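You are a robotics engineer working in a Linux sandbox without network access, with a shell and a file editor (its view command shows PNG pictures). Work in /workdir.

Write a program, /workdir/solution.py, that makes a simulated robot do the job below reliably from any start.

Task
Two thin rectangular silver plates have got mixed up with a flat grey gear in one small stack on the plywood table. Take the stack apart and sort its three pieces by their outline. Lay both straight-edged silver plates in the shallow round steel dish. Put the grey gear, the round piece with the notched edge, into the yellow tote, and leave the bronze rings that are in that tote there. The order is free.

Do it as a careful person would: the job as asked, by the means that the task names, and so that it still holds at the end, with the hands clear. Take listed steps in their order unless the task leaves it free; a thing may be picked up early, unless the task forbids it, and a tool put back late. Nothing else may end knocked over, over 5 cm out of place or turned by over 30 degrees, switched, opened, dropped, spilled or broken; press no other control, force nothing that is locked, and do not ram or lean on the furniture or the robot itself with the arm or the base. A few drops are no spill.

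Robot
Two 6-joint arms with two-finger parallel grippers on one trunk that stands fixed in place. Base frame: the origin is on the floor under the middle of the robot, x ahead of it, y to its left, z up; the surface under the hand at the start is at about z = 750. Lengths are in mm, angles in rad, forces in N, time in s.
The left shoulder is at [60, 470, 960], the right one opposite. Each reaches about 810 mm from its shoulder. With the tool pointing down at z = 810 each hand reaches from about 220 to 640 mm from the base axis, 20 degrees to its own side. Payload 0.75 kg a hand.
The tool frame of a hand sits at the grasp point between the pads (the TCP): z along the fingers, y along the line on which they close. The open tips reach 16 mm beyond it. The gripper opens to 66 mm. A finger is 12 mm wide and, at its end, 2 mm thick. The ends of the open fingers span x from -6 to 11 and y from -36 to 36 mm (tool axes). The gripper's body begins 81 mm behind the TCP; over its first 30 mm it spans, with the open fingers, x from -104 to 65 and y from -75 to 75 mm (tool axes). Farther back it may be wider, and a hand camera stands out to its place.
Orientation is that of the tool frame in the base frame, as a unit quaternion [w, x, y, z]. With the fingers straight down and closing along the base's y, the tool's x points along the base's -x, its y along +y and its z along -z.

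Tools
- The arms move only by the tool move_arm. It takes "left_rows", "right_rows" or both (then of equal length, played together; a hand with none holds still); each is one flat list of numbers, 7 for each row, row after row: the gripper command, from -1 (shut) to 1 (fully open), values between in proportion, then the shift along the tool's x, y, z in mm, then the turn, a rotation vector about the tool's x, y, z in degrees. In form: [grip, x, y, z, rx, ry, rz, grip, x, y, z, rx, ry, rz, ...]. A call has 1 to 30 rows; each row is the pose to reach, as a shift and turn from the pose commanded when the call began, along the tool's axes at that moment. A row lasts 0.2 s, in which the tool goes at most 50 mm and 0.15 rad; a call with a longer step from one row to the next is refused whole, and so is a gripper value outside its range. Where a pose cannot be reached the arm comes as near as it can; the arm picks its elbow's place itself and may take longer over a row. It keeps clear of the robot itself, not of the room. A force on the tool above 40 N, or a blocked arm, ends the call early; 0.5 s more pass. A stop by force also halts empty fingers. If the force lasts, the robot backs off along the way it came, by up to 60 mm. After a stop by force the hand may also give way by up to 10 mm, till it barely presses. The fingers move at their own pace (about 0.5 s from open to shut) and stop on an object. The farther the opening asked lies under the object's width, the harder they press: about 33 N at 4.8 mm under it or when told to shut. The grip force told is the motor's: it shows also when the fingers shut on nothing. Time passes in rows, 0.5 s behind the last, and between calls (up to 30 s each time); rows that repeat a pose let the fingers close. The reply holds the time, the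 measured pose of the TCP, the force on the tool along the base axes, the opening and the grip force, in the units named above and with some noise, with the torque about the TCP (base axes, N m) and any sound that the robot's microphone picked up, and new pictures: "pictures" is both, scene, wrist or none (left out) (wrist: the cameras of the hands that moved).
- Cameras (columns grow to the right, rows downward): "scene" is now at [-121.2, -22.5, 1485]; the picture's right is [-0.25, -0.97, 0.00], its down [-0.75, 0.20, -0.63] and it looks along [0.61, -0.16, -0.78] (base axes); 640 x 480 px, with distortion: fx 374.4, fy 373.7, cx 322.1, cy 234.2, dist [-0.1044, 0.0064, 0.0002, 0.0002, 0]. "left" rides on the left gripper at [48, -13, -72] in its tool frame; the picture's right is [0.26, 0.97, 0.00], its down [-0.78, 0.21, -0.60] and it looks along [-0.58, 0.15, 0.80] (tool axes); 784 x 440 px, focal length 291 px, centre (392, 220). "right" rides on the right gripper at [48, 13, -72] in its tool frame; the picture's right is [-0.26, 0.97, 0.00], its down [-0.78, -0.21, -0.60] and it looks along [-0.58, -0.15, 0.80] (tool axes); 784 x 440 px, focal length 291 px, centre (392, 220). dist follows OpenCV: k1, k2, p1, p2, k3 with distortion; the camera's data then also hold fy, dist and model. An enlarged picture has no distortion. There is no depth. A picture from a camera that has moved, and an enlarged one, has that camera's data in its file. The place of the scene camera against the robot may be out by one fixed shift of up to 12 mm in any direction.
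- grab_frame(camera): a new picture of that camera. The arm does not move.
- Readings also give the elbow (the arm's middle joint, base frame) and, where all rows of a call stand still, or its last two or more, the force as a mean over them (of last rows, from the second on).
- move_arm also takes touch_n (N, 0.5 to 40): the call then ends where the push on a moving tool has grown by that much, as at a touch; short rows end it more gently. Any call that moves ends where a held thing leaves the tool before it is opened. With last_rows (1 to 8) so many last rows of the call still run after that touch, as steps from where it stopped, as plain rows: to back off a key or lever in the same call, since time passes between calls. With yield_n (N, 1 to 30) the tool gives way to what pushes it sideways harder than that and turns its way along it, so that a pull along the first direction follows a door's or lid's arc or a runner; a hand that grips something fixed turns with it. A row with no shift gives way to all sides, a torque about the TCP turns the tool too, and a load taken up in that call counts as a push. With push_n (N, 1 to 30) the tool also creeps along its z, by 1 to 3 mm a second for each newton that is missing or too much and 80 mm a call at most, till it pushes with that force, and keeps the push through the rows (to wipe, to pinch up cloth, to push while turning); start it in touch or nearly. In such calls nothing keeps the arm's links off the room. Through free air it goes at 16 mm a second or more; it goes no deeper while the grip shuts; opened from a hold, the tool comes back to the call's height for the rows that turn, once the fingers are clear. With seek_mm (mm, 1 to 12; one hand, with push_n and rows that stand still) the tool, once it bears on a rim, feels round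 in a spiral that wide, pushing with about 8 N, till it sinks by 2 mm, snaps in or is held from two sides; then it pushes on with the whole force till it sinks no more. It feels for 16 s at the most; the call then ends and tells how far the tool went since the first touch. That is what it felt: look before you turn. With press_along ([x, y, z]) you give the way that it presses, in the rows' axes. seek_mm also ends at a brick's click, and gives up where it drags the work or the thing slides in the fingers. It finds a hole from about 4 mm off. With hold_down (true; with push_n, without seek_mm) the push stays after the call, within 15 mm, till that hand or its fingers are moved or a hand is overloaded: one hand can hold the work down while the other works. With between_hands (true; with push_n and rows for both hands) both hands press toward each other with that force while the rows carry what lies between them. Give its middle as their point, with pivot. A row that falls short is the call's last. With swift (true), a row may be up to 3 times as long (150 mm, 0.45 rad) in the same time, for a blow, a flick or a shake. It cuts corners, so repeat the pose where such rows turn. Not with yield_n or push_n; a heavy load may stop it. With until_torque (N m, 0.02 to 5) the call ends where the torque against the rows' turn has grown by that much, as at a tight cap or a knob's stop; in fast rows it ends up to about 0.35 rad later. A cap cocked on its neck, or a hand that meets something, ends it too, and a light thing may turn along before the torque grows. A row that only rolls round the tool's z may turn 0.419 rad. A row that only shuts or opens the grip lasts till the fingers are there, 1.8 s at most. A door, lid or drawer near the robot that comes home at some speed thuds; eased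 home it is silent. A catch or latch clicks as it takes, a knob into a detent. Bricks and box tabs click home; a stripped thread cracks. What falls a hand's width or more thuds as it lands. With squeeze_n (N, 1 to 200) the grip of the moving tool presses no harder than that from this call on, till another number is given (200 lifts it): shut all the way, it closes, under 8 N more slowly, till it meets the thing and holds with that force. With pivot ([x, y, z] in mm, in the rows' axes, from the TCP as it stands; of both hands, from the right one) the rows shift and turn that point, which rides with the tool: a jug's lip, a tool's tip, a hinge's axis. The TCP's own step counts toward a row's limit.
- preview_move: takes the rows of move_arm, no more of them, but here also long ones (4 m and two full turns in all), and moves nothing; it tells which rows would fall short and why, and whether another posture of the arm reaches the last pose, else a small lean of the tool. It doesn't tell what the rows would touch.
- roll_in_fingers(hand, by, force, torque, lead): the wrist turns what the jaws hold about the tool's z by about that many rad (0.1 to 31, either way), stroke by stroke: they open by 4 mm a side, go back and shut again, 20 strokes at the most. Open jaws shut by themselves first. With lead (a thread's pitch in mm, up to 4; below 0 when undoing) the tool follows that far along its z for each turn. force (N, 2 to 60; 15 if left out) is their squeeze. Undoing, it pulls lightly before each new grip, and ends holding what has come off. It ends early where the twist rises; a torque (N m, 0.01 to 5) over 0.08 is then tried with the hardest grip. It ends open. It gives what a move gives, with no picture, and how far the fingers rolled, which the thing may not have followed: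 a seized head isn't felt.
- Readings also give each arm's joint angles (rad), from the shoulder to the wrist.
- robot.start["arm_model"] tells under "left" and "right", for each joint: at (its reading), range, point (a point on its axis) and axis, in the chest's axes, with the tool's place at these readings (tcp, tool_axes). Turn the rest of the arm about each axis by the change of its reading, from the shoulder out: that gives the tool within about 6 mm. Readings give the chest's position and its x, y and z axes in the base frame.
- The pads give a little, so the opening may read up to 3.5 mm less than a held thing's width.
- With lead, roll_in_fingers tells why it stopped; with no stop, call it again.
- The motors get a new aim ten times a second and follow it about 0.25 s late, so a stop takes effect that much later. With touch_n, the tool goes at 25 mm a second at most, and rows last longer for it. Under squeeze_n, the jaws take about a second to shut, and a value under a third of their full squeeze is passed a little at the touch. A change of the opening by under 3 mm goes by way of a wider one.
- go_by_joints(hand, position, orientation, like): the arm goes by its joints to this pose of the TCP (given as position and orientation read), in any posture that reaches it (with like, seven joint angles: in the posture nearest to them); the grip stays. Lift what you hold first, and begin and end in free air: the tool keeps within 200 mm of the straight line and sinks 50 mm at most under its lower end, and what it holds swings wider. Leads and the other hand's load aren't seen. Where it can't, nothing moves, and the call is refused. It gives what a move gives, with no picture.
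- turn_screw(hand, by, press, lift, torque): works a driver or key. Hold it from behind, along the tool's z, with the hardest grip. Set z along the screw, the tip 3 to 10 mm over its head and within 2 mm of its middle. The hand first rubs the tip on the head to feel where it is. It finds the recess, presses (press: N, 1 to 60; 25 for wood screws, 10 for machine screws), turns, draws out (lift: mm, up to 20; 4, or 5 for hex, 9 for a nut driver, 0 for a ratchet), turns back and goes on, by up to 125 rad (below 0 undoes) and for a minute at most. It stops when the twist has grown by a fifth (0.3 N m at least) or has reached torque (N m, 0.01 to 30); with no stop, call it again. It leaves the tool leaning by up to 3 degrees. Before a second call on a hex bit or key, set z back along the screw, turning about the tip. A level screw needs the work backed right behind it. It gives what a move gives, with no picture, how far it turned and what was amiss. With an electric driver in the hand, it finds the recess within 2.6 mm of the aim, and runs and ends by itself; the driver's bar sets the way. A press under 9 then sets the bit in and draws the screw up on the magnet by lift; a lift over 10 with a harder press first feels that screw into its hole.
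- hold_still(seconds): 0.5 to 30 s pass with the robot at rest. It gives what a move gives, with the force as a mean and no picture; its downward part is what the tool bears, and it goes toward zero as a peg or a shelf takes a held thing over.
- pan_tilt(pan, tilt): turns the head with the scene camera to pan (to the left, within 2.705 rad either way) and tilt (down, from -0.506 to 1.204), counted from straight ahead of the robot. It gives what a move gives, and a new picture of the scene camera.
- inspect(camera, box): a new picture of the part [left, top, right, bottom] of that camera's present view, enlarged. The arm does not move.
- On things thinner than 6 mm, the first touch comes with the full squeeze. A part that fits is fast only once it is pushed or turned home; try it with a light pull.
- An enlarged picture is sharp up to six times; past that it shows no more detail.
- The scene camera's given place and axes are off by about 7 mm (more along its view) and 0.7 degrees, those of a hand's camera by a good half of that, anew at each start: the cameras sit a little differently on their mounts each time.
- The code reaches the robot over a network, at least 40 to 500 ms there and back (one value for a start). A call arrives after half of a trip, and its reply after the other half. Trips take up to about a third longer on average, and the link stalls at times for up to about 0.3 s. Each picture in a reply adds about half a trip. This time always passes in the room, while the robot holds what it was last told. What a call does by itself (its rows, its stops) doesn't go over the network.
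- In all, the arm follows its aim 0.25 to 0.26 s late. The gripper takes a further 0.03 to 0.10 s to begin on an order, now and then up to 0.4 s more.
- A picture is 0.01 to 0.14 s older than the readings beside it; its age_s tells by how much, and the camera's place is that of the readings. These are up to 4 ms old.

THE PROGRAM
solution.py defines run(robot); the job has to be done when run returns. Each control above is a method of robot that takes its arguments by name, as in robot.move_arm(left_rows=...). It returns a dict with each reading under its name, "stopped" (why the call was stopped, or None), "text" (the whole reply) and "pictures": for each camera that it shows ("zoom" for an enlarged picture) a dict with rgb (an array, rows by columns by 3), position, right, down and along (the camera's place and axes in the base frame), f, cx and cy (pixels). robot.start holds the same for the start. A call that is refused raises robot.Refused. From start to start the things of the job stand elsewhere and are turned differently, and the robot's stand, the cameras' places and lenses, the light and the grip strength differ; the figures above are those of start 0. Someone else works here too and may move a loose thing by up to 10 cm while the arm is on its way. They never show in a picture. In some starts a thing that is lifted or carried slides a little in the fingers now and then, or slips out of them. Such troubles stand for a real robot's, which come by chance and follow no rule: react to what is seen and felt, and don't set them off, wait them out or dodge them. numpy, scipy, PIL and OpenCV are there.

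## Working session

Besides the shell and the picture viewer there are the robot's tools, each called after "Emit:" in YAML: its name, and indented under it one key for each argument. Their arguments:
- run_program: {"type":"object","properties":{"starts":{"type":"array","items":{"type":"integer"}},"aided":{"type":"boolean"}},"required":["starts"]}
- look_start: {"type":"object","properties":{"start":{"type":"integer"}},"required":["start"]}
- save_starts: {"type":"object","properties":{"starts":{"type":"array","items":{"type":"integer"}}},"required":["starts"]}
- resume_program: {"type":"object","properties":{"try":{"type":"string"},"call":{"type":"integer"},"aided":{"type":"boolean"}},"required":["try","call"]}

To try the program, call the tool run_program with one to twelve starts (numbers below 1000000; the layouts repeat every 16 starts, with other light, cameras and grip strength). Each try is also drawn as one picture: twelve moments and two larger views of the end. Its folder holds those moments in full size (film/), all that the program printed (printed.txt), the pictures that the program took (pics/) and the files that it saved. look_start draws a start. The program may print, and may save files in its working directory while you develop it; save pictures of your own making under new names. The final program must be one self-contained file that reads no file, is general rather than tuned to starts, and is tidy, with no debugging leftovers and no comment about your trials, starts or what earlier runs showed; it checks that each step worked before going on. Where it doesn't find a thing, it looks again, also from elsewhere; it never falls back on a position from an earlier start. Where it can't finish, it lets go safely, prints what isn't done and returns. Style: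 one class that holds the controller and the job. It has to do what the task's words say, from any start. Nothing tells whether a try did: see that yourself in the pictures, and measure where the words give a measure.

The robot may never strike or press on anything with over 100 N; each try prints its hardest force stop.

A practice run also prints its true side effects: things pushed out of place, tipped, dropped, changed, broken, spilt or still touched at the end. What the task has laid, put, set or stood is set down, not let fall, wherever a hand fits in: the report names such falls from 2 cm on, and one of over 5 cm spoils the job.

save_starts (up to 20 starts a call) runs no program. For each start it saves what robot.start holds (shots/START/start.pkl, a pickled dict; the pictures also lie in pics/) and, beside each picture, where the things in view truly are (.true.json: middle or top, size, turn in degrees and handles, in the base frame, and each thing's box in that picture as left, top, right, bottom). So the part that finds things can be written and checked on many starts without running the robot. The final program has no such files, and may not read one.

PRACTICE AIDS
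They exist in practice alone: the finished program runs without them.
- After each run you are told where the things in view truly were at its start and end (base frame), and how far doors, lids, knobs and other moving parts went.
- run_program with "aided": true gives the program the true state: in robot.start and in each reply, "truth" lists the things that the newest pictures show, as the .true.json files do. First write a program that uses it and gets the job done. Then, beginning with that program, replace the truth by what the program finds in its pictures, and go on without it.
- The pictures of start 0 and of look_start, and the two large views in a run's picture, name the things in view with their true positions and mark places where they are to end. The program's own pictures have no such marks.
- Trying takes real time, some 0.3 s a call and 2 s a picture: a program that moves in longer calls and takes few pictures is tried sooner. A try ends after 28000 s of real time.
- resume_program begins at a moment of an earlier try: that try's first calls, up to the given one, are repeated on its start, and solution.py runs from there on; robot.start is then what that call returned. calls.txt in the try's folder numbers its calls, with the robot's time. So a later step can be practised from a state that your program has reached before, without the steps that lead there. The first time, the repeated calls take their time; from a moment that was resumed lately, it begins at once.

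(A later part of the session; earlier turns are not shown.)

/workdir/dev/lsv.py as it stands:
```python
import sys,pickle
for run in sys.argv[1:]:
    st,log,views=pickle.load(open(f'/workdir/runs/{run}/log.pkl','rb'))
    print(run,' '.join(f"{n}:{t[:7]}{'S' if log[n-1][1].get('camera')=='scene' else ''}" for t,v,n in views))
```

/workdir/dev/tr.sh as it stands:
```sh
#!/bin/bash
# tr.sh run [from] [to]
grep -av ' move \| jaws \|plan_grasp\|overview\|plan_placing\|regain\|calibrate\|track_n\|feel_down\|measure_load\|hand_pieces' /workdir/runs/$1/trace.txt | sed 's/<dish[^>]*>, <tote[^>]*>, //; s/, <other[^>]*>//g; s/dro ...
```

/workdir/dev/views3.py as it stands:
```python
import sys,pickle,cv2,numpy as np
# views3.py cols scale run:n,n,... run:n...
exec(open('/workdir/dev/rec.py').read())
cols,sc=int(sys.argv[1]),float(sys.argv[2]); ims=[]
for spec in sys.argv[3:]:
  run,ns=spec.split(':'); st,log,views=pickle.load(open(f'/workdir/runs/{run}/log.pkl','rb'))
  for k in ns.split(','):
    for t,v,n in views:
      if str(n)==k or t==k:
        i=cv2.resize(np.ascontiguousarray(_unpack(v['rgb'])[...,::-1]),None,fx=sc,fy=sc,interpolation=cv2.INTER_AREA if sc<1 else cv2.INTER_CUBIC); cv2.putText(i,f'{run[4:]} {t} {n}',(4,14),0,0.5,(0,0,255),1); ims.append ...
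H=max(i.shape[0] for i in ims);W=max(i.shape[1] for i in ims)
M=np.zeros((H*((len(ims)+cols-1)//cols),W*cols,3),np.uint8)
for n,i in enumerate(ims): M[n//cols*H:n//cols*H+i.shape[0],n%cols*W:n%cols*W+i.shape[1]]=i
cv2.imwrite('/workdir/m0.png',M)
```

```bash
cd /workdir; grep -ac "Trying" runs/015_*/trace.txt | tr '\n' ' '; grep -a "Trying" runs/015_*/trace.txt | cut -c1-160; W=220 dev/tr.sh 015_start122 | sed 's/<dish[^>]*>//g; s/<tote[^>]*>//g' | head -70
```

```text
runs/015_start112/trace.txt:0 runs/015_start113/trace.txt:0 runs/015_start114/trace.txt:0 runs/015_start115/trace.txt:0 runs/015_start116/trace.txt:0 runs/015_start117/trace.txt:1 runs/015_start118/trace.txt:0 runs/015_start119/trace.txt:1 runs/015_start120/trace.txt:0 runs/015_start121/trace.txt:0 runs/015_start122/trace.txt:9 runs/015_start123/trace.txt:0 runs/015_start117/trace.txt:Trying again: the plate is not where it was
runs/015_start119/trace.txt:Trying again: the plate is not where it was
runs/015_start122/trace.txt:Trying again: the plate slipped out of the fingers
runs/015_start122/trace.txt:Trying again: the plate slipped out of the fingers
runs/015_start122/trace.txt:Trying again: the plate slipped out of the fingers
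runs/015_start122/trace.txt:Trying again: the plate slipped out of the fingers
runs/015_start122/trace.txt:Trying again: the plate is not where it was
runs/015_start122/trace.txt:Trying again: the gear slipped out of the fingers
runs/015_start122/trace.txt:Trying again: the gear slipped out of the fingers
runs/015_start122/trace.txt:Trying again: the gear is not where it was
runs/015_start122/trace.txt:Trying again: a finger came down on something at the plate
 11.2 #10 survey [] -> None [<plate [353.9 -51.3 764. ] y0 t0 s0.97>] rings 6 laid [0, 0]
 21.6 #13 sight_piece [<plate [353.9 -51.3 764. ] y0 t0 s0.97>, True] -> <plate [340.4 -50.2 772.7] y-2 t0 s0.93> all [<plate [340.4 -50.2 772.7] y-2 t0 s0.93>]
 26.6 #16 sight_piece [<plate [340.4 -50.2 772.7] y-2 t0 s0.93>, False] -> <plate [340.8 -50.3 772.7] y-2 t0 s0.94> all [<plate [340.8 -50.3 772.7] y-2 t0 s0.94>]
 29.2 #18 sight_piece [<plate [340.8 -50.3 772.7] y-2 t0 s0.94>, False] -> <plate [340.9 -50.3 772.8] y-2 t0 s0.94> all [<plate [340.9 -50.3 772.8] y-2 t0 s0.94>]
Trying again: the plate slipped out of the fingers
 49.2 #31 survey [] -> None [<plate [353. -49.8 764. ] y1 t0 s0.99>] rings 6 laid [0, 0]
 60.0 #33 sight_piece [<plate [345.1 -49.4 764. ] y1 t0 s0.99>, True] -> <plate [339.3 -48.6 772.6] y-1 t0 s0.93> all [<plate [339.3 -48.6 772.6] y-1 t0 s0.93>]
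 64.8 #36 sight_piece [<plate [339.3 -48.6 772.6] y-1 t0 s0.93>, False] -> <plate [339.8 -48.9 772.4] y-1 t0 s0.92> all [<plate [339.8 -48.9 772.4] y-1 t0 s0.92>]
 67.5 #38 sight_piece [<plate [339.8 -48.9 772.4] y-1 t0 s0.92>, False] -> <plate [340.1 -48.6 772.8] y-1 t0 s0.89> all [<plate [340.1 -48.6 772.8] y-1 t0 s0.89>]
Trying again: the plate slipped out of the fingers
 88.6 #51 survey [] -> None [<plate [352.1 -53.1 764. ] y0 t0 s0.97>] rings 6 laid [0, 0]
 98.9 #53 sight_piece [<plate [343.9 -52.5 764. ] y0 t0 s0.97>, True] -> <plate [338.4 -52.4 772.6] y-2 t0 s0.98> all [<plate [338.4 -52.4 772.6] y-2 t0 s0.98>]
 103.8 #56 sight_piece [<plate [338.4 -52.4 772.6] y-2 t0 s0.98>, False] -> <plate [338.7 -52.2 772.7] y-2 t0 s0.97> all [<plate [338.7 -52.2 772.7] y-2 t0 s0.97>]
 106.5 #58 sight_piece [<plate [338.7 -52.2 772.7] y-2 t0 s0.97>, False] -> <plate [339.1 -51.9 772.8] y-2 t0 s0.98> all [<plate [339.1 -51.9 772.8] y-2 t0 s0.98>]
Trying again: the plate slipped out of the fingers
 131.1 #74 survey [] -> None [<other [345. -51. 795.] y0 t0 s1.00>] rings 6 laid [0, 0]
 142.2 #76 search [[plate, gear]] -> None 
 153.9 #80 sight_piece [<plate [336.2 -52.8 773.6] y1 t2 s0.97>, True] -> <plate [332.5 -52.7 770.5] y1 t0 s0.99> all [<plate [332.5 -52.7 770.5] y1 t0 s0.99>]
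 158.7 #83 sight_piece [<plate [332.5 -52.7 770.5] y1 t0 s0.99>, False] -> <plate [332.9 -52.7 771.7] y1 t0 s0.98> all [<plate [332.9 -52.7 771.7] y1 t0 s0.98>]
 161.4 #85 sight_piece [<plate [332.9 -52.7 771.7] y1 t0 s0.98>, False] -> <plate [334.9 -53.2 772.4] y1 t0 s0.99> all [<plate [334.9 -53.2 772.4] y1 t0 s0.99>]
Trying again: the plate slipped out of the fingers
 188.2 #101 survey [] -> None [<plate [349.9 72.3 771.5] y168 t0 s1.00>, <gear [351.4 -51.2 764. ] y0 t0 s0.76>, <plate [343.2 -50.4 764. ] y0 t0 s0.69>] rings 6 laid [0, 0]
 199.4 #103 sight_piece [<plate [344.1 72.7 771.5] y168 t0 s1.00>, True] -> <plate [349. 77.8 765.8] y165 t0 s1.00> all [<gear [346.8 -46.3 764. ] y0 t0 s0.76>, <plate [338.7 -45.5 764. ] y0 t0 s0.69>, <plate [349. 77.8 
 204.8 #106 sight_piece [<plate [349. 77.8 765.8] y165 t0 s1.00>, False] -> <plate [348.4 76.7 766.3] y165 t0 s1.00> all [<gear [346.8 -46.3 764. ] y0 t0 s0.76>, <plate [338.7 -45.5 764. ] y0 t0 s0.69>, <plate [348.4 76.
 207.6 #108 sight_piece [<plate [348.4 76.7 766.3] y165 t0 s1.00>, False] -> <plate [348.3 76. 766.5] y165 t0 s0.99> all [<gear [346.8 -46.3 764. ] y0 t0 s0.76>, <plate [338.7 -45.5 764. ] y0 t0 s0.69>, <plate [348.3 76.
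Trying again: the plate is not where it was
 219.2 #118 survey [] -> None [<plate [349.9 72.3 771.5] y168 t0 s1.00>, <gear [351.4 -51.2 764. ] y0 t0 s0.76>, <plate [343.2 -50.3 764. ] y0 t0 s0.69>] rings 6 laid [0, 0]
 230.2 #120 sight_piece [<gear [343.3 -51.1 764. ] y0 t0 s0.76>, True] -> <gear [340.8 -49.6 768.7] y0 t0 s0.99> all [<plate [342.3 73.6 771.5] y168 t0 s1.00>, <gear [340.8 -49.6 768.7] y0 t0 s0.99>, <plate [340.4 -49.6 
 235.2 #123 sight_piece [<gear [340.8 -49.6 768.7] y0 t0 s0.99>, False] -> <gear [341.2 -49. 768.7] y0 t0 s0.96> all [<plate [342.3 73.6 771.5] y168 t0 s1.00>, <gear [341.2 -49. 768.7] y0 t0 s0.96>, <plate [340.7 -49. 75
 238.1 #125 sight_piece [<gear [341.2 -49. 768.7] y0 t0 s0.96>, False] -> <gear [341.5 -49. 769. ] y0 t0 s0.84> all [<plate [342.3 73.6 771.5] y168 t0 s1.00>, <gear [341.5 -49. 769. ] y0 t0 s0.84>, <plate [341.1 -49. 756
Trying again: the gear slipped out of the fingers
 266.8 #142 survey [] -> None [<plate [349.8 72.3 771.5] y168 t0 s1.00>, <plate [343.3 -50.2 764. ] y0 t0 s1.00>, <gear [374.5 -99.3 764. ] y0 t0 s0.86>] rings 6 laid [0, 0]
 279.8 #144 sight_piece [<gear [367. -98. 764.] y0 t0 s0.86>, True] -> <gear [367.8 -97.7 762.9] y0 t0 s0.96> all [<plate [342.3 74.1 771.5] y168 t0 s1.00>, <plate [335.8 -48.4 764. ] y0 t0 s1.00>, <gear [367.8 -97.7 762
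 283.6 #146 sight_piece [<gear [367.8 -97.7 762.9] y0 t0 s0.96>, False] -> <gear [368.3 -94.9 763.3] y0 t0 s0.93> all [<plate [342.3 74.1 771.5] y168 t0 s1.00>, <plate [335.8 -48.4 764. ] y0 t0 s1.00>, <gear [368.3 -94.9
 286.8 #148 sight_piece [<gear [368.3 -94.9 763.3] y0 t0 s0.93>, False] -> <gear [368.1 -94.3 763.2] y0 t0 s0.83> all [<plate [342.3 74.1 771.5] y168 t0 s1.00>, <plate [335.8 -48.4 764. ] y0 t0 s1.00>, <gear [368.1 -94.3
Trying again: the gear slipped out of the fingers
 313.5 #164 survey [] -> None [<plate [349.8 72.3 771.5] y168 t0 s1.00>, <plate [343.3 -50.2 764. ] y0 t0 s1.00>, <gear [ 375.6 -102.4 764. ] y0 t0 s0.80>] rings 6 laid [0, 0]
 325.9 #166 sight_piece [<gear [ 368.1 -100.6 764. ] y0 t0 s0.80>, True] -> <gear [ 368.1 -102.5 763.7] y0 t0 s0.88> all [<plate [342.2 72.3 771.5] y168 t0 s1.00>, <plate [335.7 -50.3 764. ] y0 t0 s1.00>, <gear [ 368.1 -
Trying again: the gear is not where it was
 340.3 #177 survey [] -> None [<plate [349.9 72.3 771.5] y168 t0 s1.00>, <gear [ 323.8 -112.1 764. ] y0 t0 s0.85>, <plate [343.3 -50.2 764. ] y0 t0 s1.00>] rings 6 laid [0, 0]
 352.0 #179 sight_piece [<gear [ 316.2 -112.1 764. ] y0 t0 s0.85>, True] -> <gear [ 318. -109.5 763.6] y0 t0 s0.95> all [<plate [343.8 75. 771.5] y168 t0 s1.00>, <plate [337.3 -47.5 764. ] y0 t0 s1.00>, <gear [ 318. -109
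 355.9 #181 sight_piece [<gear [ 318. -109.5 763.6] y0 t0 s0.95>, False] -> <gear [ 317.7 -109.1 763.8] y0 t0 s0.96> all [<plate [343.8 75. 771.5] y168 t0 s1.00>, <plate [337.3 -47.5 764. ] y0 t0 s1.00>, <gear [ 317.7 -1
 359.1 #183 sight_piece [<gear [ 317.7 -109.1 763.8] y0 t0 s0.96>, False] -> <gear [ 317.8 -108.7 763.2] y0 t0 s0.95> all [<plate [343.8 75. 771.5] y168 t0 s1.00>, <plate [337.3 -47.5 764. ] y0 t0 s1.00>, <gear [ 317.8 -
 376.9 #191 look_into [] -> 2.4 [] rings 6
 382.8 #193 look_into [] -> 2.5 [] rings 6
 405.7 #208 survey [] -> None [<plate [349.9 72.3 771.5] y168 t0 s1.00>, <gear [ 517.1 -261.3 762. ] y0 t0 s1.00>, <plate [343.3 -50.2 764. ] y0 t0 s1.00>] rings 6 laid [0, 1]
 415.8 #210 sight_piece [<plate [337.3 -47.5 764. ] y0 t0 s1.00>, True] -> <plate [340.5 -50.7 755.9] y-2 t0 s1.00> all [<plate [341.9 72.3 771.5] y168 t0 s1.00>, <gear [ 509.1 -261.3 762. ] y0 t0 s1.00>, <plate [340.5 -
 420.5 #213 sight_piece [<plate [340.5 -50.7 755.9] y-2 t0 s1.00>, False] -> <plate [340.6 -50.4 755.9] y-2 t0 s1.00> all [<plate [341.9 72.3 771.5] y168 t0 s1.00>, <gear [ 509.1 -261.3 762. ] y0 t0 s1.00>, <plate [340.6
 423.2 #215 sight_piece [<plate [340.6 -50.4 755.9] y-2 t0 s1.00>, False] -> <plate [340.9 -50. 756. ] y-2 t0 s1.00> all [<plate [341.9 72.3 771.5] y168 t0 s1.00>, <gear [ 509.1 -261.3 762. ] y0 t0 s1.00>, <plate [340.9 
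 440.5 #224 look_into [] -> 1.4 [<plate [340.3 72.8 771.5] y167 t0 s1.00>] rings 6
 444.6 #226 look_into [] -> 0.5 [<plate [340.7 73. 771.5] y166 t0 s1.00>] rings 6
 469.2 #241 survey [] -> None [<plate [349.7 70.8 771.5] y168 t0 s1.00>, <plate [361.7 114.4 771.5] y169 t0 s0.95>, <gear [ 517.1 -261.3 762. ] y0 t0 s0.96>] rings 6 laid [0, 1]
 478.1 #243 sight_piece [<plate [345.2 75.6 771.5] y168 t0 s1.00>, True] -> <plate [348.8 74.6 766.2] y166 t0 s1.00> all [<gear [ 512.7 -258. 762. ] y0 t0 s0.96>, <plate [348.8 74.6 766.2] y166 t0 s1.00>, <plate [362.9 1
 482.6 #246 sight_piece [<plate [348.8 74.6 766.2] y166 t0 s1.00>, False] -> <plate [348.4 73.8 767.3] y166 t0 s1.00> all [<gear [ 512.7 -258. 762. ] y0 t0 s0.96>, <plate [362.9 118.1 766.3] y168 t0 s0.87>, <plate [348.4
 485.4 #248 sight_piece [<plate [348.4 73.8 767.3] y166 t0 s1.00>, False] -> <plate [348.2 73.5 767.3] y166 t0 s0.99> all [<gear [ 512.7 -258. 762. ] y0 t0 s0.96>, <plate [362.9 118.1 766.3] y168 t0 s0.87>, <plate [348.2
 499.8 #257 look_into [] -> 1.3 [<plate [363.1 117. 766.3] y169 t0 s0.87>] rings 6
 504.1 #259 look_into [] -> 0.5 [<plate [362. 117.3 766.3] y170 t0 s0.87>] rings 6
 525.8 #274 survey [] -> None [<plate [354.2 72.1 771.5] y173 t0 s1.00>, <plate [361.9 114.1 771.5] y169 t0 s0.94>, <gear [ 517.1 -261.3 762. ] y0 t0 s1.00>] rings 6 laid [1, 1]
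 534.9 #276 sight_piece [<plate [357.5 117.3 771.5] y169 t0 s0.94>, True] -> <plate [350.7 76.3 767.2] y171 t0 s0.87> all [<plate [340.2 33.6 771.5] y173 t0 s1.00>, <gear [ 503. -299.8 762. ] y0 t0 s1.00>, <plate [350.7 
 539.6 #279 sight_piece [<plate [350.7 76.3 767.2] y171 t0 s0.87>, False] -> <plate [352.9 77.3 766.1] y171 t0 s1.00> all [<gear [ 503. -299.8 762. ] y0 t0 s1.00>, <plate [352.9 77.3 766.1] y171 t0 s1.00>]
 542.8 #281 sight_piece [<plate [352.9 77.3 766.1] y171 t0 s1.00>, False] -> <plate [352.4 76.6 766. ] y170 t0 s1.00> all [<gear [ 503. -299.8 762. ] y0 t0 s1.00>, <plate [352.4 76.6 766. ] y170 t0 s1.00>]
 545.5 #283 sight_piece [<plate [352.4 76.6 766. ] y170 t0 s1.00>, False] -> <plate [352.6 76. 766.2] y170 t0 s0.99> all [<gear [ 503. -299.8 762. ] y0 t0 s1.00>, <plate [352.6 76. 766.2] y170 t0 s0.99>]
Trying again: a finger came down on something at the plate
 557.8 #291 survey [] -> None [<plate [354.2 72. 771.5] y173 t0 s1.00>, <plate [362.6 114.9 771.5] y169 t0 s0.93>, <gear [ 517.2 -261.3 762. ] y0 t0 s1.00>] rings 6 laid [1, 1]
 567.4 #293 sight_piece [<plate [348.5 76.4 771.5] y169 t0 s0.93>, True] -> <plate [353.1 75.8 766.1] y171 t0 s1.00> all [<plate [341.3 32.3 771.5] y173 t0 s1.00>, <gear [ 504.2 -301. 762. ] y0 t0 s1.00>, <plate [353.1 7
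 572.4 #296 sight_piece [<plate [353.1 75.8 766.1] y171 t0 s1.00>, False] -> <plate [353.4 74.4 767. ] y170 t0 s1.00> all [<gear [ 504.2 -301. 762. ] y0 t0 s1.00>, <plate [363.3 118.9 766.5] y166 t0 s0.90>, <plate [353.4
 575.2 #298 sight_piece [<plate [353.4 74.4 767. ] y170 t0 s1.00>, False] -> <plate [353.2 74.4 767.2] y170 t0 s1.00> all [<gear [ 504.2 -301. 762. ] y0 t0 s1.00>, <plate [363.3 118.9 766.5] y166 t0 s0.90>, <plate [353.2
 590.1 #307 look_into [] -> 1.2 [<plate [362.4 118. 766.5] y168 t0 s0.90>] rings 6
 594.5 #309 look_into [] -> 0.6 [<plate [362. 117.6 766.5] y170 t0 s0.90>] rings 6
 617.9 #325 survey [] -> None [<plate [358.8 71.4 771.5] y172 t0 s1.00>, <plate [362.8 114.6 771.5] y169 t0 s0.95>, <gear [ 517.1 -261.3 762. ] y0 t0 s0.97>] rings 6 laid [1, 1]
```

```bash
cd /workdir; grep -a -n "" runs/015_start121/trace.txt | sed -n '/plan_placing \[<tote/,/survey/p' | cut -c1-240 | head -40
```

```text
68:  90.9 #52 plan_placing [<tote [446.7 -95.5 800. ] y78 t0 s1.15>] -> <plan c11.2 [417.8 -92.  765.9] y-86 t31 room=1.04> 
69:  95.6 #53 move [[290.   91.8 827.9], A, 6] -> None err [-0.1  1.  -0.9] F [0.6, -0.9, -11.7] o 47.2
70: 101.6 #54 move [[417.8 -92.  827.9], A, 18] -> None err [-2.2  2.  -2.7] F [-11.6, 15.6, 1.6] o 47.2
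71: 101.6 #55 measure_load [] -> None [-0.7 -0.2 -9. ] 14
72: 101.6 #56 look_into [<tote [446.7 -95.5 800. ] y78 t0 s1.15>] -> 4.8 <tote [ 448.6 -100.   800. ] y76 t0 s1.15>[] rings 6
73: 101.6 #56 plan_placing [<tote [ 448.6 -100.   800. ] y76 t0 s1.15>] -> <plan c8.2 [417.3 -97.7 764.8] y-88 t30 room=2.41> 
74: 107.9 #57 move [[417.3 -97.7 786.8], A, 6] -> None err [-1.3 -1.1 -1.9] F [-13.4, 18.9, 3.5] o 47.2
75: 107.9 #58 look_into [<tote [ 448.6 -100.   800. ] y76 t0 s1.15>] -> 2.3 <tote [ 450.9 -100.1  800. ] y74 t0 s1.15>[] rings 6
76: 107.9 #58 plan_placing [<tote [ 450.9 -100.1  800. ] y74 t0 s1.15>] -> <plan c7.7 [419.9 -98.5 767.1] y-89 t36 room=1.34> 
77: 113.2 #59 move [[419.9 -98.5 770.1], A, 5] -> None err [ 1.2 -0.8  3.2] F [12.6, -19.0, -4.6] o 47.2
78: 114.3 #60 feel_down [752.1] -> True tip [422.4 -98.8 773.7] F [9.7, -13.7, -4.1]
79: 115.8 #61 jaws [55.2] -> None o 55.3
80: 117.9 #62 move [[421.  -92.6 783.2], A, 4] -> None err [ 0.9  1.3 -4.8] F [15.7, -21.0, -8.0] o 55.3
81: 121.3 #63 move [[421.9 -91.2 850. ], A, 10.0] -> None err [ 1.9  1.4 -3.5] F [1.2, -0.7, -9.1] o 55.3
82: 122.6 #64 jaws [66.0] -> None o 66.2
83: 122.6 #65 hand_pieces [[420.3 -94.4 781.2], 20, [<gear [420.3 -94.4 781.2] y-89 t24 s1.00>]] -> [<gear [423.  -93.7 780.8] y0 t19 s0.75>] 
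84: 130.8 #67 move [[ 250.1  422.9 1035. ], A, 35] -> None err [-1.7  1.5  7.4] F [2.4, -2.4, -7.6] o 66.2
85: 132.0 #69 overview [] -> [view, [<dish [573.4 157.9 792. ] y0 t0 s0.69>, <tote [442.8 -87.6 800. ] y78 t0 s1.09>]] 
86: 132.0 #73 survey [] -> None [<dish [573.4 157.9 792. ] y0 t0 s0.69>, <tote [442.8 -87.6 800. ] y78 t0 s1.09>, <plate [558.6 137.7 771.5] y148 t0 s1.00>, <gear [428.5 -91.1 762. ] y0 t0 s1.00>, <plate [280.   99.3 764. ] y-0 t0 s1.00>, <
```

```bash
cd /workdir; grep -a -B4 "slipped" runs/015_start122/trace.txt | sed 's/<dish[^>]*>//g; s/<tote[^>]*>//g; s/  */ /g' | cut -c1-200; echo; grep -a "hand_pieces\|feel_down" runs/015_start122/trace.txt | grep -a -A1 feel_down | sed 's/  */ /g' | cut -c1-260; echo; grep -ah "hand_pieces\|feel_down" runs/015_start1{1?,20,21,23}/trace.txt | grep -a -A1 feel_down | grep -a hand_p | sed 's/  */ /g; s/.*20, //' | cut -c1-200
```

```text
 29.2 #18 sight_piece [<plate [340.8 -50.3 772.7] y-2 t0 s0.94>, False] -> <plate [340.9 -50.3 772.8] y-2 t0 s0.94> droop [-0.3 1.1 0. ] all [<plate [340.9 -50.3 772.8] y-2 t0 s0.94>]
 29.2 #18 plan_grasp [right, <plate [340.9 -50.3 772.8] y-2 t0 s0.94>] -> <plan c1.0 [315.9 -49.5 764.2] y-2 t10 opening=52.00 back=25.00 pitch=0.17> 
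 32.1 #19 move [[315.9 -49.5 764.2], A, 5] -> None err [0.5 2. 1.2] F [-6.9, -10.1, 5.2] o 51.9
 34.3 #20 jaws [0, 6] -> None o 34.9
Trying again: the plate slipped out of the fingers
--
 67.5 #38 sight_piece [<plate [339.8 -48.9 772.4] y-1 t0 s0.92>, False] -> <plate [340.1 -48.6 772.8] y-1 t0 s0.89> droop [-0.2 1. 0. ] all [<plate [340.1 -48.6 772.8] y-1 t0 s0.89>]
 67.5 #38 plan_grasp [right, <plate [340.1 -48.6 772.8] y-1 t0 s0.89>] -> <plan c1.0 [315.1 -48. 763.8] y-1 t5 opening=52.00 back=25.00 pitch=0.09> 
 70.4 #39 move [[315.1 -48. 763.8], A, 5] -> None err [ 0.4 -0.1 -0.2] F [1.2, 4.2, 5.2] o 52.1
 72.8 #40 jaws [0, 6] -> None o 34.7
Trying again: the plate slipped out of the fingers
--
 112.8 #61 jaws [0, 6] -> None o 34.9
 116.1 #62 move [[316.4 -49.4 796.3], A, 5] -> None err [-1.2 -1.5 -6.6] F [0.2, 0.2, -9.3] o 34.9
 116.1 #63 measure_load [] -> None [-24.3 -0.6 -2.7] 10
 116.1 #63 plan_placing [] -> <plan c5.9 [348.9 55.1 764.4] y43 t10 room=5.93> 
Trying again: the plate slipped out of the fingers
--
 169.8 #88 move [[308.5 -54.9 794.4], A, 5] -> None err [-2.6 0.5 -8.7] F [0.4, -0.6, -8.8] o 34.9
 169.8 #89 measure_load [] -> None [-26.1 0.6 -2.9] 13
 169.8 #89 plan_placing [] -> <plan c5.4 [340.4 113. 766.7] y-14 t7 room=5.20> 
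 173.1 #90 move [[305.9 -54.4 811.2], A, 6] -> None err [-0.6 1.7 -5.5] F [1.0, 0.1, -8.6] o 34.9
Trying again: the plate slipped out of the fingers
--
 246.8 #128 move [[341.4 -47.7 787. ], A, 5] -> None err [ -1.8 -3.7 -13.7] F [-1.0, 0.1, -10.8] o 47.2
 246.8 #129 measure_load [] -> None [ -0.4 0.2 -11.8] 0
 246.8 #129 plan_placing [] -> <plan c5.0 [ 503.6 -260.6 754.2] y56 t0 room=4.17> 
 252.2 #130 move [[339.6 -51.4 816.9], A, 6] -> None err [-1.7 -2.2 -9.5] F [-0.5, 0.3, -9.5] o 47.2
Trying again: the gear slipped out of the fingers
--
 292.3 #150 jaws [0, 6] -> None o 47.1
 295.5 #151 move [[367.5 -95.4 781.5], A, 5] -> None err [-2.1 -2.3 -7.3] F [0.4, -0.2, -11.1] o 47.1
 295.5 #152 measure_load [] -> None [ -2. -2.5 -11.9] 1
 295.5 #152 plan_placing [] -> <plan c4.3 [ 500.7 -259.9 754.1] y56 t1 room=4.17> 
Trying again: the gear slipped out of the fingers

 390.0 #196 feel_down [739.1] -> True tip [ 505.8 -256.4 755.1] F [-11.7, -5.3, 4.2]
 399.7 #201 hand_pieces [[ 506.8 -257.3 767.6], 20, [<gear [ 506.8 -257.3 767.6] y52 t0 s1.00>]] -> [<gear [ 503.7 -260.2 769.6] y0 t2 s1.00>] 
--
 451.0 #229 feel_down [759.5] -> True tip [331.5 119.1 776.7] F [-6.3, -16.7, 5.5]
 459.7 #234 hand_pieces [[356.7 113.4 777.5], 20, [<plate [356.7 113.4 777.5] y-12 t23 s1.00>]] -> [] 
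--
 511.1 #263 feel_down [750.7] -> True tip [341. 76.3 765.2] F [-3.5, 5.0, 8.8]
 519.9 #268 hand_pieces [[352.9 74.8 768.1], 20, [<plate [352.9 74.8 768.1] y-10 t0 s1.00>]] -> [<plate [353.6 76.2 766.8] y-9 t0 s1.00>] 
--
 603.1 #314 feel_down [750.9] -> True tip [330.8 77.4 764.7] F [-7.7, 11.0, 9.8]
 612.0 #319 hand_pieces [[357.7 72.8 767.4], 20, [<plate [357.7 72.8 767.4] y-10 t0 s1.00>]] -> [<plate [358.4 74.9 766.5] y-10 t0 s1.00>] 
--
 662.4 #347 feel_down [750.6] -> True tip [332.6 78. 765. ] F [0.0, 1.2, 10.9]
 671.1 #352 hand_pieces [[357.1 73.9 768. ], 20, [<plate [357.1 73.9 768. ] y-11 t0 s1.00>]] -> [<plate [357.6 75.2 766.4] y-11 t0 s1.00>] 
--
 722.7 #381 feel_down [750.6] -> True tip [330.4 74.6 764.8] F [-7.3, 10.8, 8.4]
 731.6 #386 hand_pieces [[355.9 70.2 768. ], 20, [<plate [355.9 70.2 768. ] y-10 t1 s1.00>]] -> [<plate [356.6 71.8 766.5] y-11 t0 s1.00>] 
--
 782.7 #415 feel_down [751.1] -> True tip [332.1 80.3 764.9] F [-4.6, 8.1, 12.3]
 791.4 #420 hand_pieces [[356.8 74.4 767.3], 20, [<plate [356.8 74.4 767.3] y-13 t0 s1.00>]] -> [<plate [357.6 76.9 766.5] y-13 t0 s1.00>] 
--
 841.6 #449 feel_down [750.9] -> True tip [336.2 76. 764.7] F [-4.5, 6.9, 8.6]
 850.4 #454 hand_pieces [[359.4 71.3 767.3], 20, [<plate [359.4 71.3 767.3] y-13 t0 s1.00>]] -> [<plate [360.4 73. 766.6] y-12 t0 s1.00>] 
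--
 899.7 #482 feel_down [751.1] -> True tip [333.5 76. 765.2] F [-6.3, 9.8, 7.6]
 908.4 #487 hand_pieces [[358. 71.9 767.7], 20, [<plate [358. 71.9 767.7] y-11 t0 s1.00>]] -> [<plate [358.4 74. 766.3] y-10 t0 s1.00>] 
--
 958.5 #515 feel_down [750.9] -> True tip [333.9 74.9 765. ] F [-3.7, 6.9, 7.6]
 967.1 #520 hand_pieces [[358.3 70.9 767.7], 20, [<plate [358.3 70.9 767.7] y-11 t0 s1.00>]] -> [<plate [358.8 72.8 766.4] y-10 t0 s1.00>] 
--
1017.1 #549 feel_down [750.8] -> True tip [337.2 76.7 764.3] F [-2.8, 4.5, 11.7]
1025.8 #554 hand_pieces [[359.2 72.1 767. ], 20, [<plate [359.2 72.1 767. ] y-13 t0 s1.00>]] -> [<plate [361.3 73.3 767. ] y-13 t2 s1.00>] 

[<plate [434.9 53.6 773.8] y-14 t5 s1.00>]] -> [<plate [433.3 53.1 768.4] y-14 t3 s1.00>] 
[<gear [ 516.4 -198.4 768.5] y30 t1 s1.00>]] -> [<gear [ 515.7 -197.7 769.9] y0 t3 s1.00>] 
[<plate [423.6 9.3 775. ] y-18 t6 s1.00>]] -> [<plate [422.9 8.8 768.7] y-20 t2 s1.00>] 
[<plate [403.4 204.7 772.7] y-16 t4 s1.00>]] -> [<plate [400.9 205.2 767.3] y-15 t0 s0.88>] 
[<gear [ 425. -147.4 768.5] y16 t0 s1.00>]] -> [<gear [ 426.3 -147.6 767.7] y0 t1 s1.00>] 
[<plate [412.5 246.5 767.9] y-12 t0 s1.00>]] -> [<plate [411.3 247.5 767.2] y-11 t0 s0.90>] 
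[<plate [446.7 212.6 773.7] y-12 t0 s1.00>]] -> [<plate [444.5 213.7 766.5] y-13 t1 s0.98>] 
[<gear [555. -84. 771.2] y25 t0 s1.00>]] -> [<gear [553.4 -86.8 768. ] y0 t3 s0.83>] 
[<plate [456.9 254.7 767.6] y-13 t0 s1.00>]] -> [<plate [455.9 254. 766.7] y-14 t1 s1.00>] 
[<plate [349.1 212.8 773.5] y-16 t0 s1.00>]] -> [<plate [347.4 213.4 765.7] y-15 t1 s0.87>] 
[<gear [551.4 -35.7 771.4] y55 t7 s1.00>]] -> [<gear [552.3 -35.7 771.5] y0 t1 s0.82>] 
[<plate [361.3 253.5 766.8] y-13 t1 s1.00>]] -> [<plate [360. 252.3 765.8] y-12 t1 s0.89>] 
[<plate [382.9 255.6 773.9] y-13 t0 s1.00>]] -> [<plate [382.4 254. 766.3] y166 t1 s0.96>] 
[<gear [364.1 -85.8 768.6] y30 t7 s1.00>]] -> [<gear [364.7 -85.3 768. ] y0 t1 s0.95>] 
[<plate [392.2 294.8 767.5] y-15 t0 s1.00>]] -> [<plate [391.6 293.4 766.4] y-14 t1 s0.97>] 
[<plate [460.4 123.4 774.5] y-13 t0 s1.00>]] -> [<plate [458.2 121.8 766.2] y-14 t1 s0.99>] 
[<gear [ 546.1 -116.8 764.1] y35 t6 s1.00>]] -> [<gear [ 542.7 -114.2 762.6] y0 t2 s1.00>] 
[<plate [468.2 162.2 767.1] y-13 t0 s1.00>]] -> [<plate [466.9 161.5 766.7] y-14 t1 s1.00>] 
[<plate [458.6 91.8 784.7] y47 t12 s1.00>]] -> [<plate [444.5 80.1 789.8] y45 t6 s0.73>] 
[<gear [ 450.1 -265.8 766.7] y15 t0 s1.00>]] -> [<gear [ 450.2 -265.7 769.6] y0 t1 s1.00>] 
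[<plate [423.6 111.2 764.3] y46 t7 s1.00>]] -> [<plate [421.8 112.4 769.6] y45 t2 s0.89>] 
[<plate [338.9 87.2 772.3] y-15 t5 s1.00>]] -> [<plate [337.7 88.1 768.3] y-17 t1 s0.97>] 
[<gear [ 587.5 -181.5 774.5] y-28 t13 s1.00>]] -> [<gear [ 584.7 -178.5 769.4] y0 t2 s1.00>] 
[<plate [357. 139.2 780.5] y-21 t31 s1.00>]] -> [<plate [356.1 140.7 768.6] y160 t1 s0.80>] 
[<plate [413.7 146.9 774.4] y-17 t0 s1.00>]] -> [<plate [411.5 145.3 766.9] y-17 t1 s0.98>] 
[<gear [ 547.9 -122. 767.8] y45 t6 s1.00>]] -> [<gear [ 545.3 -118. 764.4] y0 t2 s1.00>] 
[<plate [422.5 188.3 768.9] y-13 t0 s1.00>]] -> [<plate [421.5 187.1 767.2] y-13 t0 s1.00>] 
[<plate [564. 130.4 779.3] y-32 t6 s1.00>]] -> [<plate [563. 131.2 768. ] y147 t1 s0.97>] 
[<gear [420.3 -94.4 781.2] y-89 t24 s1.00>]] -> [<gear [423. -93.7 780.8] y0 t19 s0.75>] 
[<plate [587.9 165.4 772. ] y-34 t4 s1.00>]] -> [<plate [589.1 165. 768. ] y-34 t2 s0.97>] 
[<plate [384.2 152.7 772.9] y-37 t0 s1.00>]] -> [<plate [381.9 152.8 768.2] y-36 t2 s0.97>] 
[<gear [ 429. -192.2 767.1] y11 t6 s1.00>]] -> [<gear [ 430.9 -191. 764.8] y0 t1 s1.00>] 
[<plate [403.5 190. 768.7] y-30 t0 s1.00>]] -> [<plate [402.4 189.6 767.6] y-31 t1 s0.97>] 
```

```bash
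cd /workdir; python3 dev/lsv.py 015_start122 | cut -c1-1800; cat dev/slips.py
```

```text
015_start122 6:overvieS 7:surveyS 8:surveyS 9:surveyS 10:surveyS 12:calibra 13:hand_pi 14:track_n 16:hand_pi 18:hand_pi 27:overvieS 28:surveyS 29:surveyS 30:surveyS 31:surveyS 33:hand_pi 34:track_n 36:hand_pi 38:hand_pi 47:overvieS 48:surveyS 49:surveyS 50:surveyS 51:surveyS 53:hand_pi 54:track_n 56:hand_pi 58:hand_pi 63:measure 70:overvieS 71:surveyS 72:surveyS 73:surveyS 74:surveyS 76:hand_pi 79:calibra 80:hand_pi 81:track_n 83:hand_pi 85:hand_pi 89:measure 97:overvieS 98:surveyS 99:surveyS 100:surveyS 101:surveyS 103:hand_pi 104:track_n 106:hand_pi 108:hand_pi 110:hand_pi 114:overvieS 115:surveyS 116:surveyS 117:surveyS 118:surveyS 120:hand_pi 121:track_n 123:hand_pi 125:hand_pi 129:measure 137:overvieS 138:surveyS 139:surveyS 140:surveyS 141:surveyS 142:surveyS 144:hand_pi 146:hand_pi 148:hand_pi 152:measure 159:overvieS 160:surveyS 161:surveyS 162:surveyS 163:surveyS 164:surveyS 166:hand_pi 168:hand_pi 172:overvieS 173:surveyS 174:surveyS 175:surveyS 176:surveyS 177:surveyS 179:hand_pi 181:hand_pi 183:hand_pi 187:measure 190:measure 191:look_in 193:look_in 201:hand_pi 204:overvieS 205:surveyS 206:surveyS 207:surveyS 208:surveyS 210:hand_pi 211:track_n 213:hand_pi 215:hand_pi 220:measure 223:measure 224:look_in 226:look_in 234:hand_pi 238:overvieS 239:surveyS 240:surveyS 241:surveyS 243:hand_pi 244:track_n 246:hand_pi 248:hand_pi 253:measure 256:measure 257:look_in 259:look_in 268:hand_pi 271:overvieS 272:surveyS 273:surveyS 274:surveyS 276:hand_pi 277:track_n 279:hand_pi 281:hand_pi 283:hand_pi 288:overvieS 289:surveyS 290:surveyS 291:surveyS 293:hand_pi 294:track_n 296:hand_pi 298:hand_pi 303:measure 306:measure 307:look_in 309:look_in 319:hand_pi 322:overvieS 323:surveyS 324:surveyS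 325:surveyS 327:hand_pi 328:track_n 330:hand_pi 332:hand_pi 337:measure 340:measu
import pickle,glob,sys,numpy as np
np.set_printoptions(precision=0,suppress=True,linewidth=200)
for f in sorted(glob.glob('/workdir/runs/*/log.pkl')):
    if '012_' in f or (len(sys.argv)>1 and not any(a in f for a in sys.argv[1:])): continue
    try: st,log,views=pickle.load(open(f,'rb'))
    except Exception as e: print(f,'bad'); continue
    grip=None
    for i,(n,kw,r) in enumerate(log):
        for h in ('left','right'):
            rows=kw.get(h+'_rows')
            if rows and rows[0]==-1 and r.get(h+'_opening',0)>20 and (grip is None or grip[3]!=h or grip[4]): grip=[i,r['time'],np.array(r[h+'_position']),h,False,r[h+'_opening']]
            if rows and rows[0]>-1 and grip: grip[4]=True
        if r.get('stopped'):
            h=grip[3] if grip else 'left'
            print(f.split('/')[-2],i+1,r['stopped'][:90],'| dt %.1f'%(r['time']-grip[1]) if grip else '', 'from',grip[2] if grip else '','at',np.array(r[h+'_position']),'w',grip[5] if grip else '')
```

```bash
cd /workdir; python3 dev/views3.py 2 0.8 015_start122:234,276,293,74
```

```text
(no output)
```

View /workdir/m0.png

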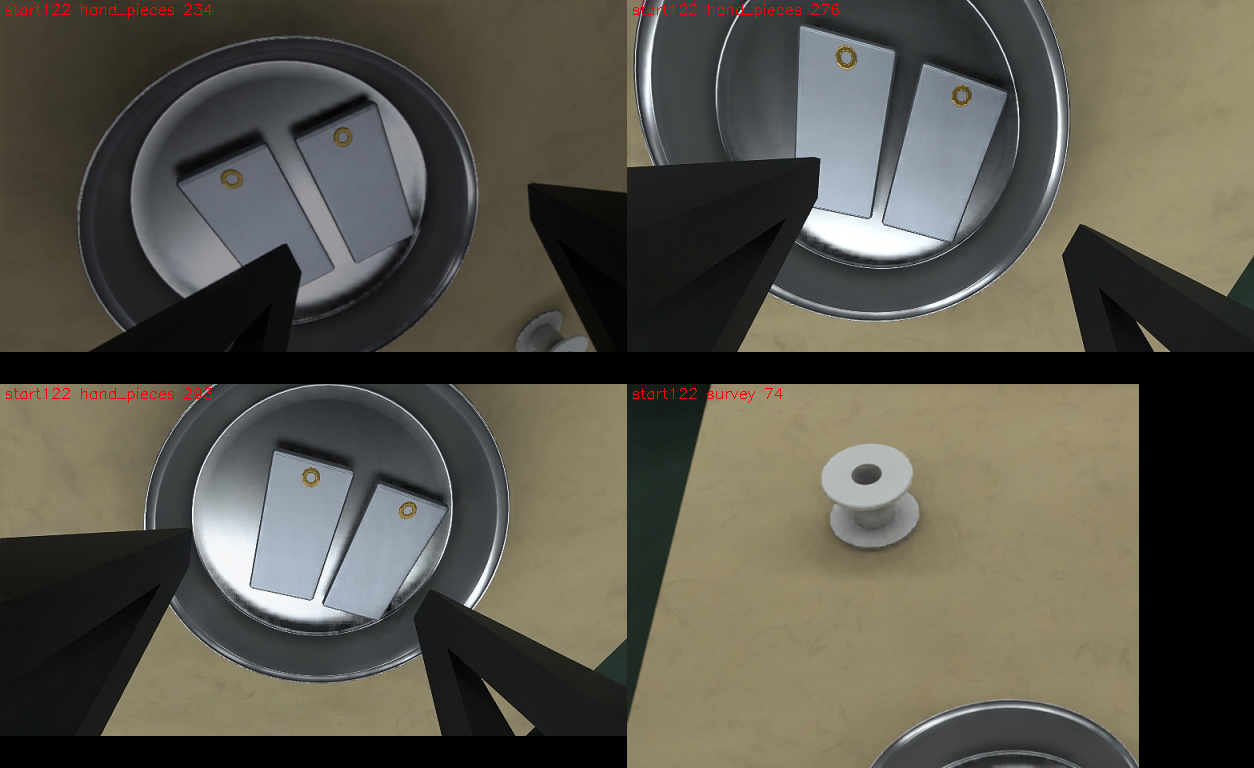

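```bash
cd /workdir; grep -a "plan_grasp.*gear" runs/015_start121/trace.txt | cut -c1-200;  grep -a "plan_grasp.*gear" runs/013_start105/trace.txt | cut -c1-200; grep -a "plan_placing \[<tote" runs/013_start105/trace.txt | cut -c1-200; echo; for r in runs/015_start1{1?,20,21,23} runs/013_start1??; do echo $(basename $r) $(grep -a "plan_grasp.*gear" $r/trace.txt | tail -1 | sed 's/.*plan_grasp .\([a-z]*\).*<plan \(c[0-9.]*\).*\(pitch=[-0-9.]*\).*/\1 \2 \3/') $(grep -a "plan_placing \[<tote" $r/trace.txt | tail -1 | sed 's/.*-> //'); done; python3 dev/views3.py 2 0.8 015_start122:73 015_start121:65,58 015_start118:hand_pieces 2>&1 | head -1;  python3 dev/lsv.py 015_start118 | cut -c1-400
```

```text
  66.1 #42 plan_grasp [left, <gear [286.9 101.4 764. ] y0 t0 s0.77>] -> <plan c4.7 [286.9 101.4 754.3] y-0 t15 opening=66.00 back=0.00 pitch=0.26> 
  66.1 #42 plan_grasp [right, <gear [286.9 101.4 764. ] y0 t0 s0.77>] -> <plan c11.1 [286.9 101.4 754.3] y15 t15 opening=66.00 back=0.00 pitch=0.26> 
  66.1 #42 plan_grasp [left, <gear [290.7  95.  764. ] y0 t0 s0.77>] -> <plan c5.4 [290.7  95.  754.3] y-0 t15 opening=66.00 back=0.00 pitch=0.26> 
  76.5 #44 plan_grasp [left, <gear [287.2  92.8 770.1] y0 t0 s0.81>] -> <plan c5.5 [287.2  92.8 760.4] y-0 t15 opening=66.00 back=0.00 pitch=0.26> 
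  80.0 #46 plan_grasp [left, <gear [287.1  92.7 769.8] y0 t0 s0.75>] -> <plan c5.4 [287.1  92.7 760.1] y-0 t15 opening=66.00 back=0.00 pitch=0.26> 
  82.7 #48 plan_grasp [left, <gear [287.   92.8 770.2] y0 t0 s0.82>] -> <plan c5.4 [287.   92.8 760.5] y-0 t15 opening=66.00 back=0.00 pitch=0.26> 
  57.3 #42 plan_grasp [left, <gear [290.   92.9 764. ] y0 t0 s0.94>] -> <plan c5.7 [290.   92.9 754.3] y-0 t15 opening=66.00 back=0.00 pitch=0.26> 
  57.3 #42 plan_grasp [right, <gear [290.   92.9 764. ] y0 t0 s0.94>] -> <plan c9.3 [290.   92.9 754.7] y-0 t20 opening=66.00 back=0.00 pitch=0.35> 
  57.3 #42 plan_grasp [left, <gear [286.1  90.  764. ] y0 t0 s0.94>] -> <plan c5.8 [286.1  90.  754.3] y-0 t15 opening=66.00 back=0.00 pitch=0.26> 
  65.0 #44 plan_grasp [left, <gear [288.6  89.9 769.9] y0 t0 s0.84>] -> <plan c5.8 [288.6  89.9 760.2] y-0 t15 opening=66.00 back=0.00 pitch=0.26> 
  68.0 #46 plan_grasp [left, <gear [288.4  89.9 769.6] y0 t0 s0.75>] -> <plan c5.8 [288.4  89.9 759.9] y-0 t15 opening=66.00 back=0.00 pitch=0.26> 
  70.9 #48 plan_grasp [left, <gear [288.2  90.3 769.5] y0 t0 s0.82>] -> <plan c5.8 [288.2  90.3 759.8] y-0 t15 opening=66.00 back=0.00 pitch=0.26> 
  78.4 #52 plan_placing [<tote [443.7 -96.5 800. ] y78 t0 s1.17>] -> <plan c11.1 [411.7 -91.8 762.5] y-86 t34 room=1.56> 
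  88.8 #56 plan_placing [<tote [449.8 -97.7 800. ] y76 t0 s1.17>] -> <plan c5.8 [417.1 -96.8 762.2] y-88 t34 room=1.76> 
  88.8 #56 plan_placing [<tote [449.8 -97.7 800. ] y76 t0 s1.17>] -> <plan c5.8 [417.1 -96.8 762.2] y-88 t34 room=1.76> 
  97.0 #60 plan_placing [<tote [449.6 -97.4 800. ] y76 t0 s1.17>] -> <plan c5.3 [416.9 -95.9 762.2] y-88 t34 room=2.11> 
 102.2 #62 plan_placing [<tote [451.7 -97.8 800. ] y73 t0 s1.17>] -> <plan c5.3 [419.1 -93.3 762.2] y-91 t34 room=3.41> 

015_start112 right c0.7 pitch=0.00 <plan c1.0 [ 513.3 -199.5 754.2] y30 t2 room=4.24>
015_start113 right c1.5 pitch=0.09 <plan c2.2 [ 425.5 -147.4 756.1] y17 t3 room=3.28>
015_start114 right c3.5 pitch=0.35 <plan c3.5 [552.7 -85.4 755.7] y25 t20 room=2.01>
015_start115 right c3.8 pitch=0.35 <plan c4.0 [549.6 -37.4 761. ] y55 t25 room=2.83>
015_start116 right c1.7 pitch=0.17 <plan c1.7 [364.1 -87.2 758.8] y30 t13 room=3.90>
015_start117 right c2.1 pitch=0.17 <plan c4.7 [ 542.9 -114. 758. ] y36 t16 room=1.81>
015_start118 right c0.6 pitch=0.00 <plan c1.1 [ 449.6 -265.7 754.5] y15 t1 room=4.17>
015_start119 right c1.1 pitch=0.09 <plan c2.8 [ 584.9 -180. 759.8] y-28 t15 room=4.26>
015_start120 right c2.0 pitch=0.17 <plan c4.9 [ 541.3 -126.1 755.7] y44 t15 room=-0.76>
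015_start121 left c5.4 pitch=0.26 <plan c7.7 [419.9 -98.5 767.1] y-89 t36 room=1.34>
015_start123 right c0.8 pitch=0.00 <plan c2.6 [ 430.1 -191.8 755.7] y11 t5 room=3.43>
013_start100 right c1.8 pitch=0.17 <plan c1.6 [359.6 -89.5 760.5] y31 t16 room=5.04>
013_start101 right c1.8 pitch=0.17 <plan c2.5 [ 546.9 -113. 760.2] y36 t16 room=3.64>
013_start102 right c0.8 pitch=0.00 <plan c2.7 [ 438.2 -259.7 754. ] y23 t0 room=3.49>
013_start103 right c1.0 pitch=0.00 <plan c2.3 [ 559.1 -226.3 755.9] y17 t0 room=0.13>
013_start104 right c1.7 pitch=0.17 <plan c4.7 [ 548.8 -119.1 755.7] y44 t15 room=1.34>
013_start105 left c5.8 pitch=0.26 <plan c5.3 [419.1 -93.3 762.2] y-91 t34 room=3.41>
013_start106 right c0.9 pitch=0.00 <plan c1.8 [ 512. -255.5 756.9] y54 t0 room=4.18>
013_start107 right c0.8 pitch=0.00 <plan c2.3 [ 433.8 -192.3 758.1] y8 t7 room=4.32>
013_start108 right c2.5 pitch=0.26 <plan c1.9 [455.8 -96.4 758. ] y-17 t18 room=3.69>
013_start109 right c2.0 pitch=0.00 <plan c1.6 [ 496.6 -144.9 756.4] y26 t0 room=4.19>
013_start110 right c0.8 pitch=0.00 <plan c1.6 [ 480.8 -146. 757.1] y64 t1 room=3.82>
013_start111 right c2.1 pitch=0.26 <plan c2.8 [ 558.3 -151.3 758.1] y5 t16 room=1.54>
015_start118 6:overvieS 7:surveyS 8:surveyS 9:surveyS 10:surveyS 12:calibra 13:hand_pi 15:hand_pi 17:hand_pi 21:measure 24:measure 25:look_in 27:look_in 34:hand_pi 38:overvieS 39:surveyS 40:surveyS 41:surveyS 42:surveyS 44:hand_pi 46:hand_pi 48:hand_pi 52:measure 55:measure 56:look_in 58:look_in 67:hand_pi 70:overvieS 71:surveyS 72:surveyS 73:surveyS 74:surveyS 76:calibra 77:hand_pi 79:hand_pi 81:
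```

```bash
cd /workdir; sed -n 1,42p runs/015_start118/trace.txt | sed 's/  */ /g' | cut -c1-220 | tail -28; python3 dev/views3.py 3 0.55 015_start122:73 015_start121:65 015_start118:25,27,34,39
```

```text
 18.2 #13 plan_grasp [right, <plate [337.8 -45.8 771.9] y1 t0 s1.00>] -> <plan c3.1 [312.8 -46.3 763.7] y1 t15 opening=52.00 back=25.00 pitch=0.26> 
 21.2 #14 move [[301.6 -46.6 805.2], A, 8] -> None err [1.3 3.5 0.7] F [-4.2, -7.7, 4.0] o 52.1
 21.2 #15 hand_pieces [[337.8 -45.8 771.9], 20, [<plate [337.8 -45.8 771.9] y1 t0 s1.00>]] -> [<plate [338.2 -45.9 772.5] y1 t0 s0.99>] 
 21.2 #15 sight_piece [<plate [337.8 -45.8 771.9] y1 t0 s1.00>, False] -> <plate [338.2 -46. 772.6] y1 t0 s0.99> droop [ 0.1 1.9 -0. ] all [<plate [338.2 -46. 772.6] y1 t0 s0.99>]
 21.2 #15 plan_grasp [right, <plate [338.2 -46. 772.6] y1 t0 s0.99>] -> <plan c2.9 [313.2 -46.6 764.4] y1 t15 opening=52.00 back=25.00 pitch=0.26> 
 23.2 #16 move [[308. -46.7 783.7], A, 8] -> None err [-1.3 -2.5 -2. ] F [-0.4, 2.7, 6.1] o 52.1
 23.2 #17 hand_pieces [[338.2 -46. 772.6], 20, [<plate [338.2 -46. 772.6] y1 t0 s0.99>]] -> [<plate [338.2 -45.7 772.8] y1 t0 s0.98>] 
 23.2 #17 sight_piece [<plate [338.2 -46. 772.6] y1 t0 s0.99>, False] -> <plate [338.2 -45.7 772.8] y1 t0 s0.98> droop [ 0.2 1.8 -0. ] all [<plate [338.2 -45.7 772.8] y1 t0 s0.98>]
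 23.2 #17 plan_grasp [right, <plate [338.2 -45.7 772.8] y1 t0 s0.98>] -> <plan c2.9 [313.2 -46.2 764.5] y1 t15 opening=52.00 back=25.00 pitch=0.26> 
 25.9 #18 move [[313.2 -46.2 764.5], A, 5] -> None err [-0.8 0.2 -0.8] F [-4.7, -9.8, 4.9] o 52.1
 27.9 #19 jaws [0, 6] -> None o 34.8
 30.8 #20 move [[313.7 -46.2 793.8], A, 5] -> None err [-0.3 -2.5 -3.2] F [-1.4, 0.1, -10.0] o 34.8
 30.8 #21 measure_load [] -> None [-27.6 -0.4 -2.3] 15
 30.8 #21 plan_placing [<dish [438.8 100.5 792. ] y-0 t0 s0.87>] -> <plan c13.1 [439.9 75.1 766.5] y46 t27 room=3.75> 
 33.2 #22 move [[313.3 -48.7 811. ], A, 6] -> None err [-0.1 -0.8 -1.4] F [0.0, 0.7, -9.4] o 34.8
 37.4 #23 move [[439.9 75.1 811. ], A, 18] -> None err [-1.2 -1.4 -2.6] F [-15.0, -20.4, 2.0] o 34.8
 37.4 #24 measure_load [] -> None [-29.4 -0.9 -0.5] 13
 37.4 #25 look_into [<dish [438.8 100.5 792. ] y-0 t0 s0.87>] -> 2.0 <dish [438.1 98.7 792. ] y-5 t0 s0.87>[] rings 6
 37.4 #25 plan_placing [<dish [438.1 98.7 792. ] y-5 t0 s0.87>] -> <plan c9.4 [437. 71.4 766.3] y47 t25 room=2.89> 
 40.4 #26 move [[437. 71.4 788.3], A, 6] -> None err [0.4 0.4 0.8] F [-10.9, -15.1, 4.9] o 34.8
 40.4 #27 look_into [<dish [438.1 98.7 792. ] y-5 t0 s0.87>] -> 0.5 <dish [438.5 98.9 792. ] y-8 t0 s0.87>[] rings 6
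 40.4 #27 plan_placing [<dish [438.5 98.9 792. ] y-8 t0 s0.87>] -> <plan c9.4 [437.4 71.6 766.3] y47 t25 room=2.88> 
 43.2 #28 move [[437.4 71.6 769.3], A, 5] -> None err [1. 0.8 2.5] F [-14.0, -19.1, 5.2] o 34.8
 44.2 #29 feel_down [751.3] -> True tip [439.6 73.5 771.6] F [-7.4, -10.1, 6.8]
 46.2 #30 jaws [42.8] -> None o 42.8
 48.6 #31 move [[435.4 70.6 783. ], A, 4] -> None err [-0.1 -2.2 -6.4] F [15.3, 23.3, -7.9] o 42.8
 51.4 #32 move [[435.3 68.4 850. ], A, 10.0] -> None err [ 0.3 -1.7 -5. ] F [-0.1, 0.6, -9.0] o 42.8
 52.7 #33 jaws [66.0] -> None o 66.0
```

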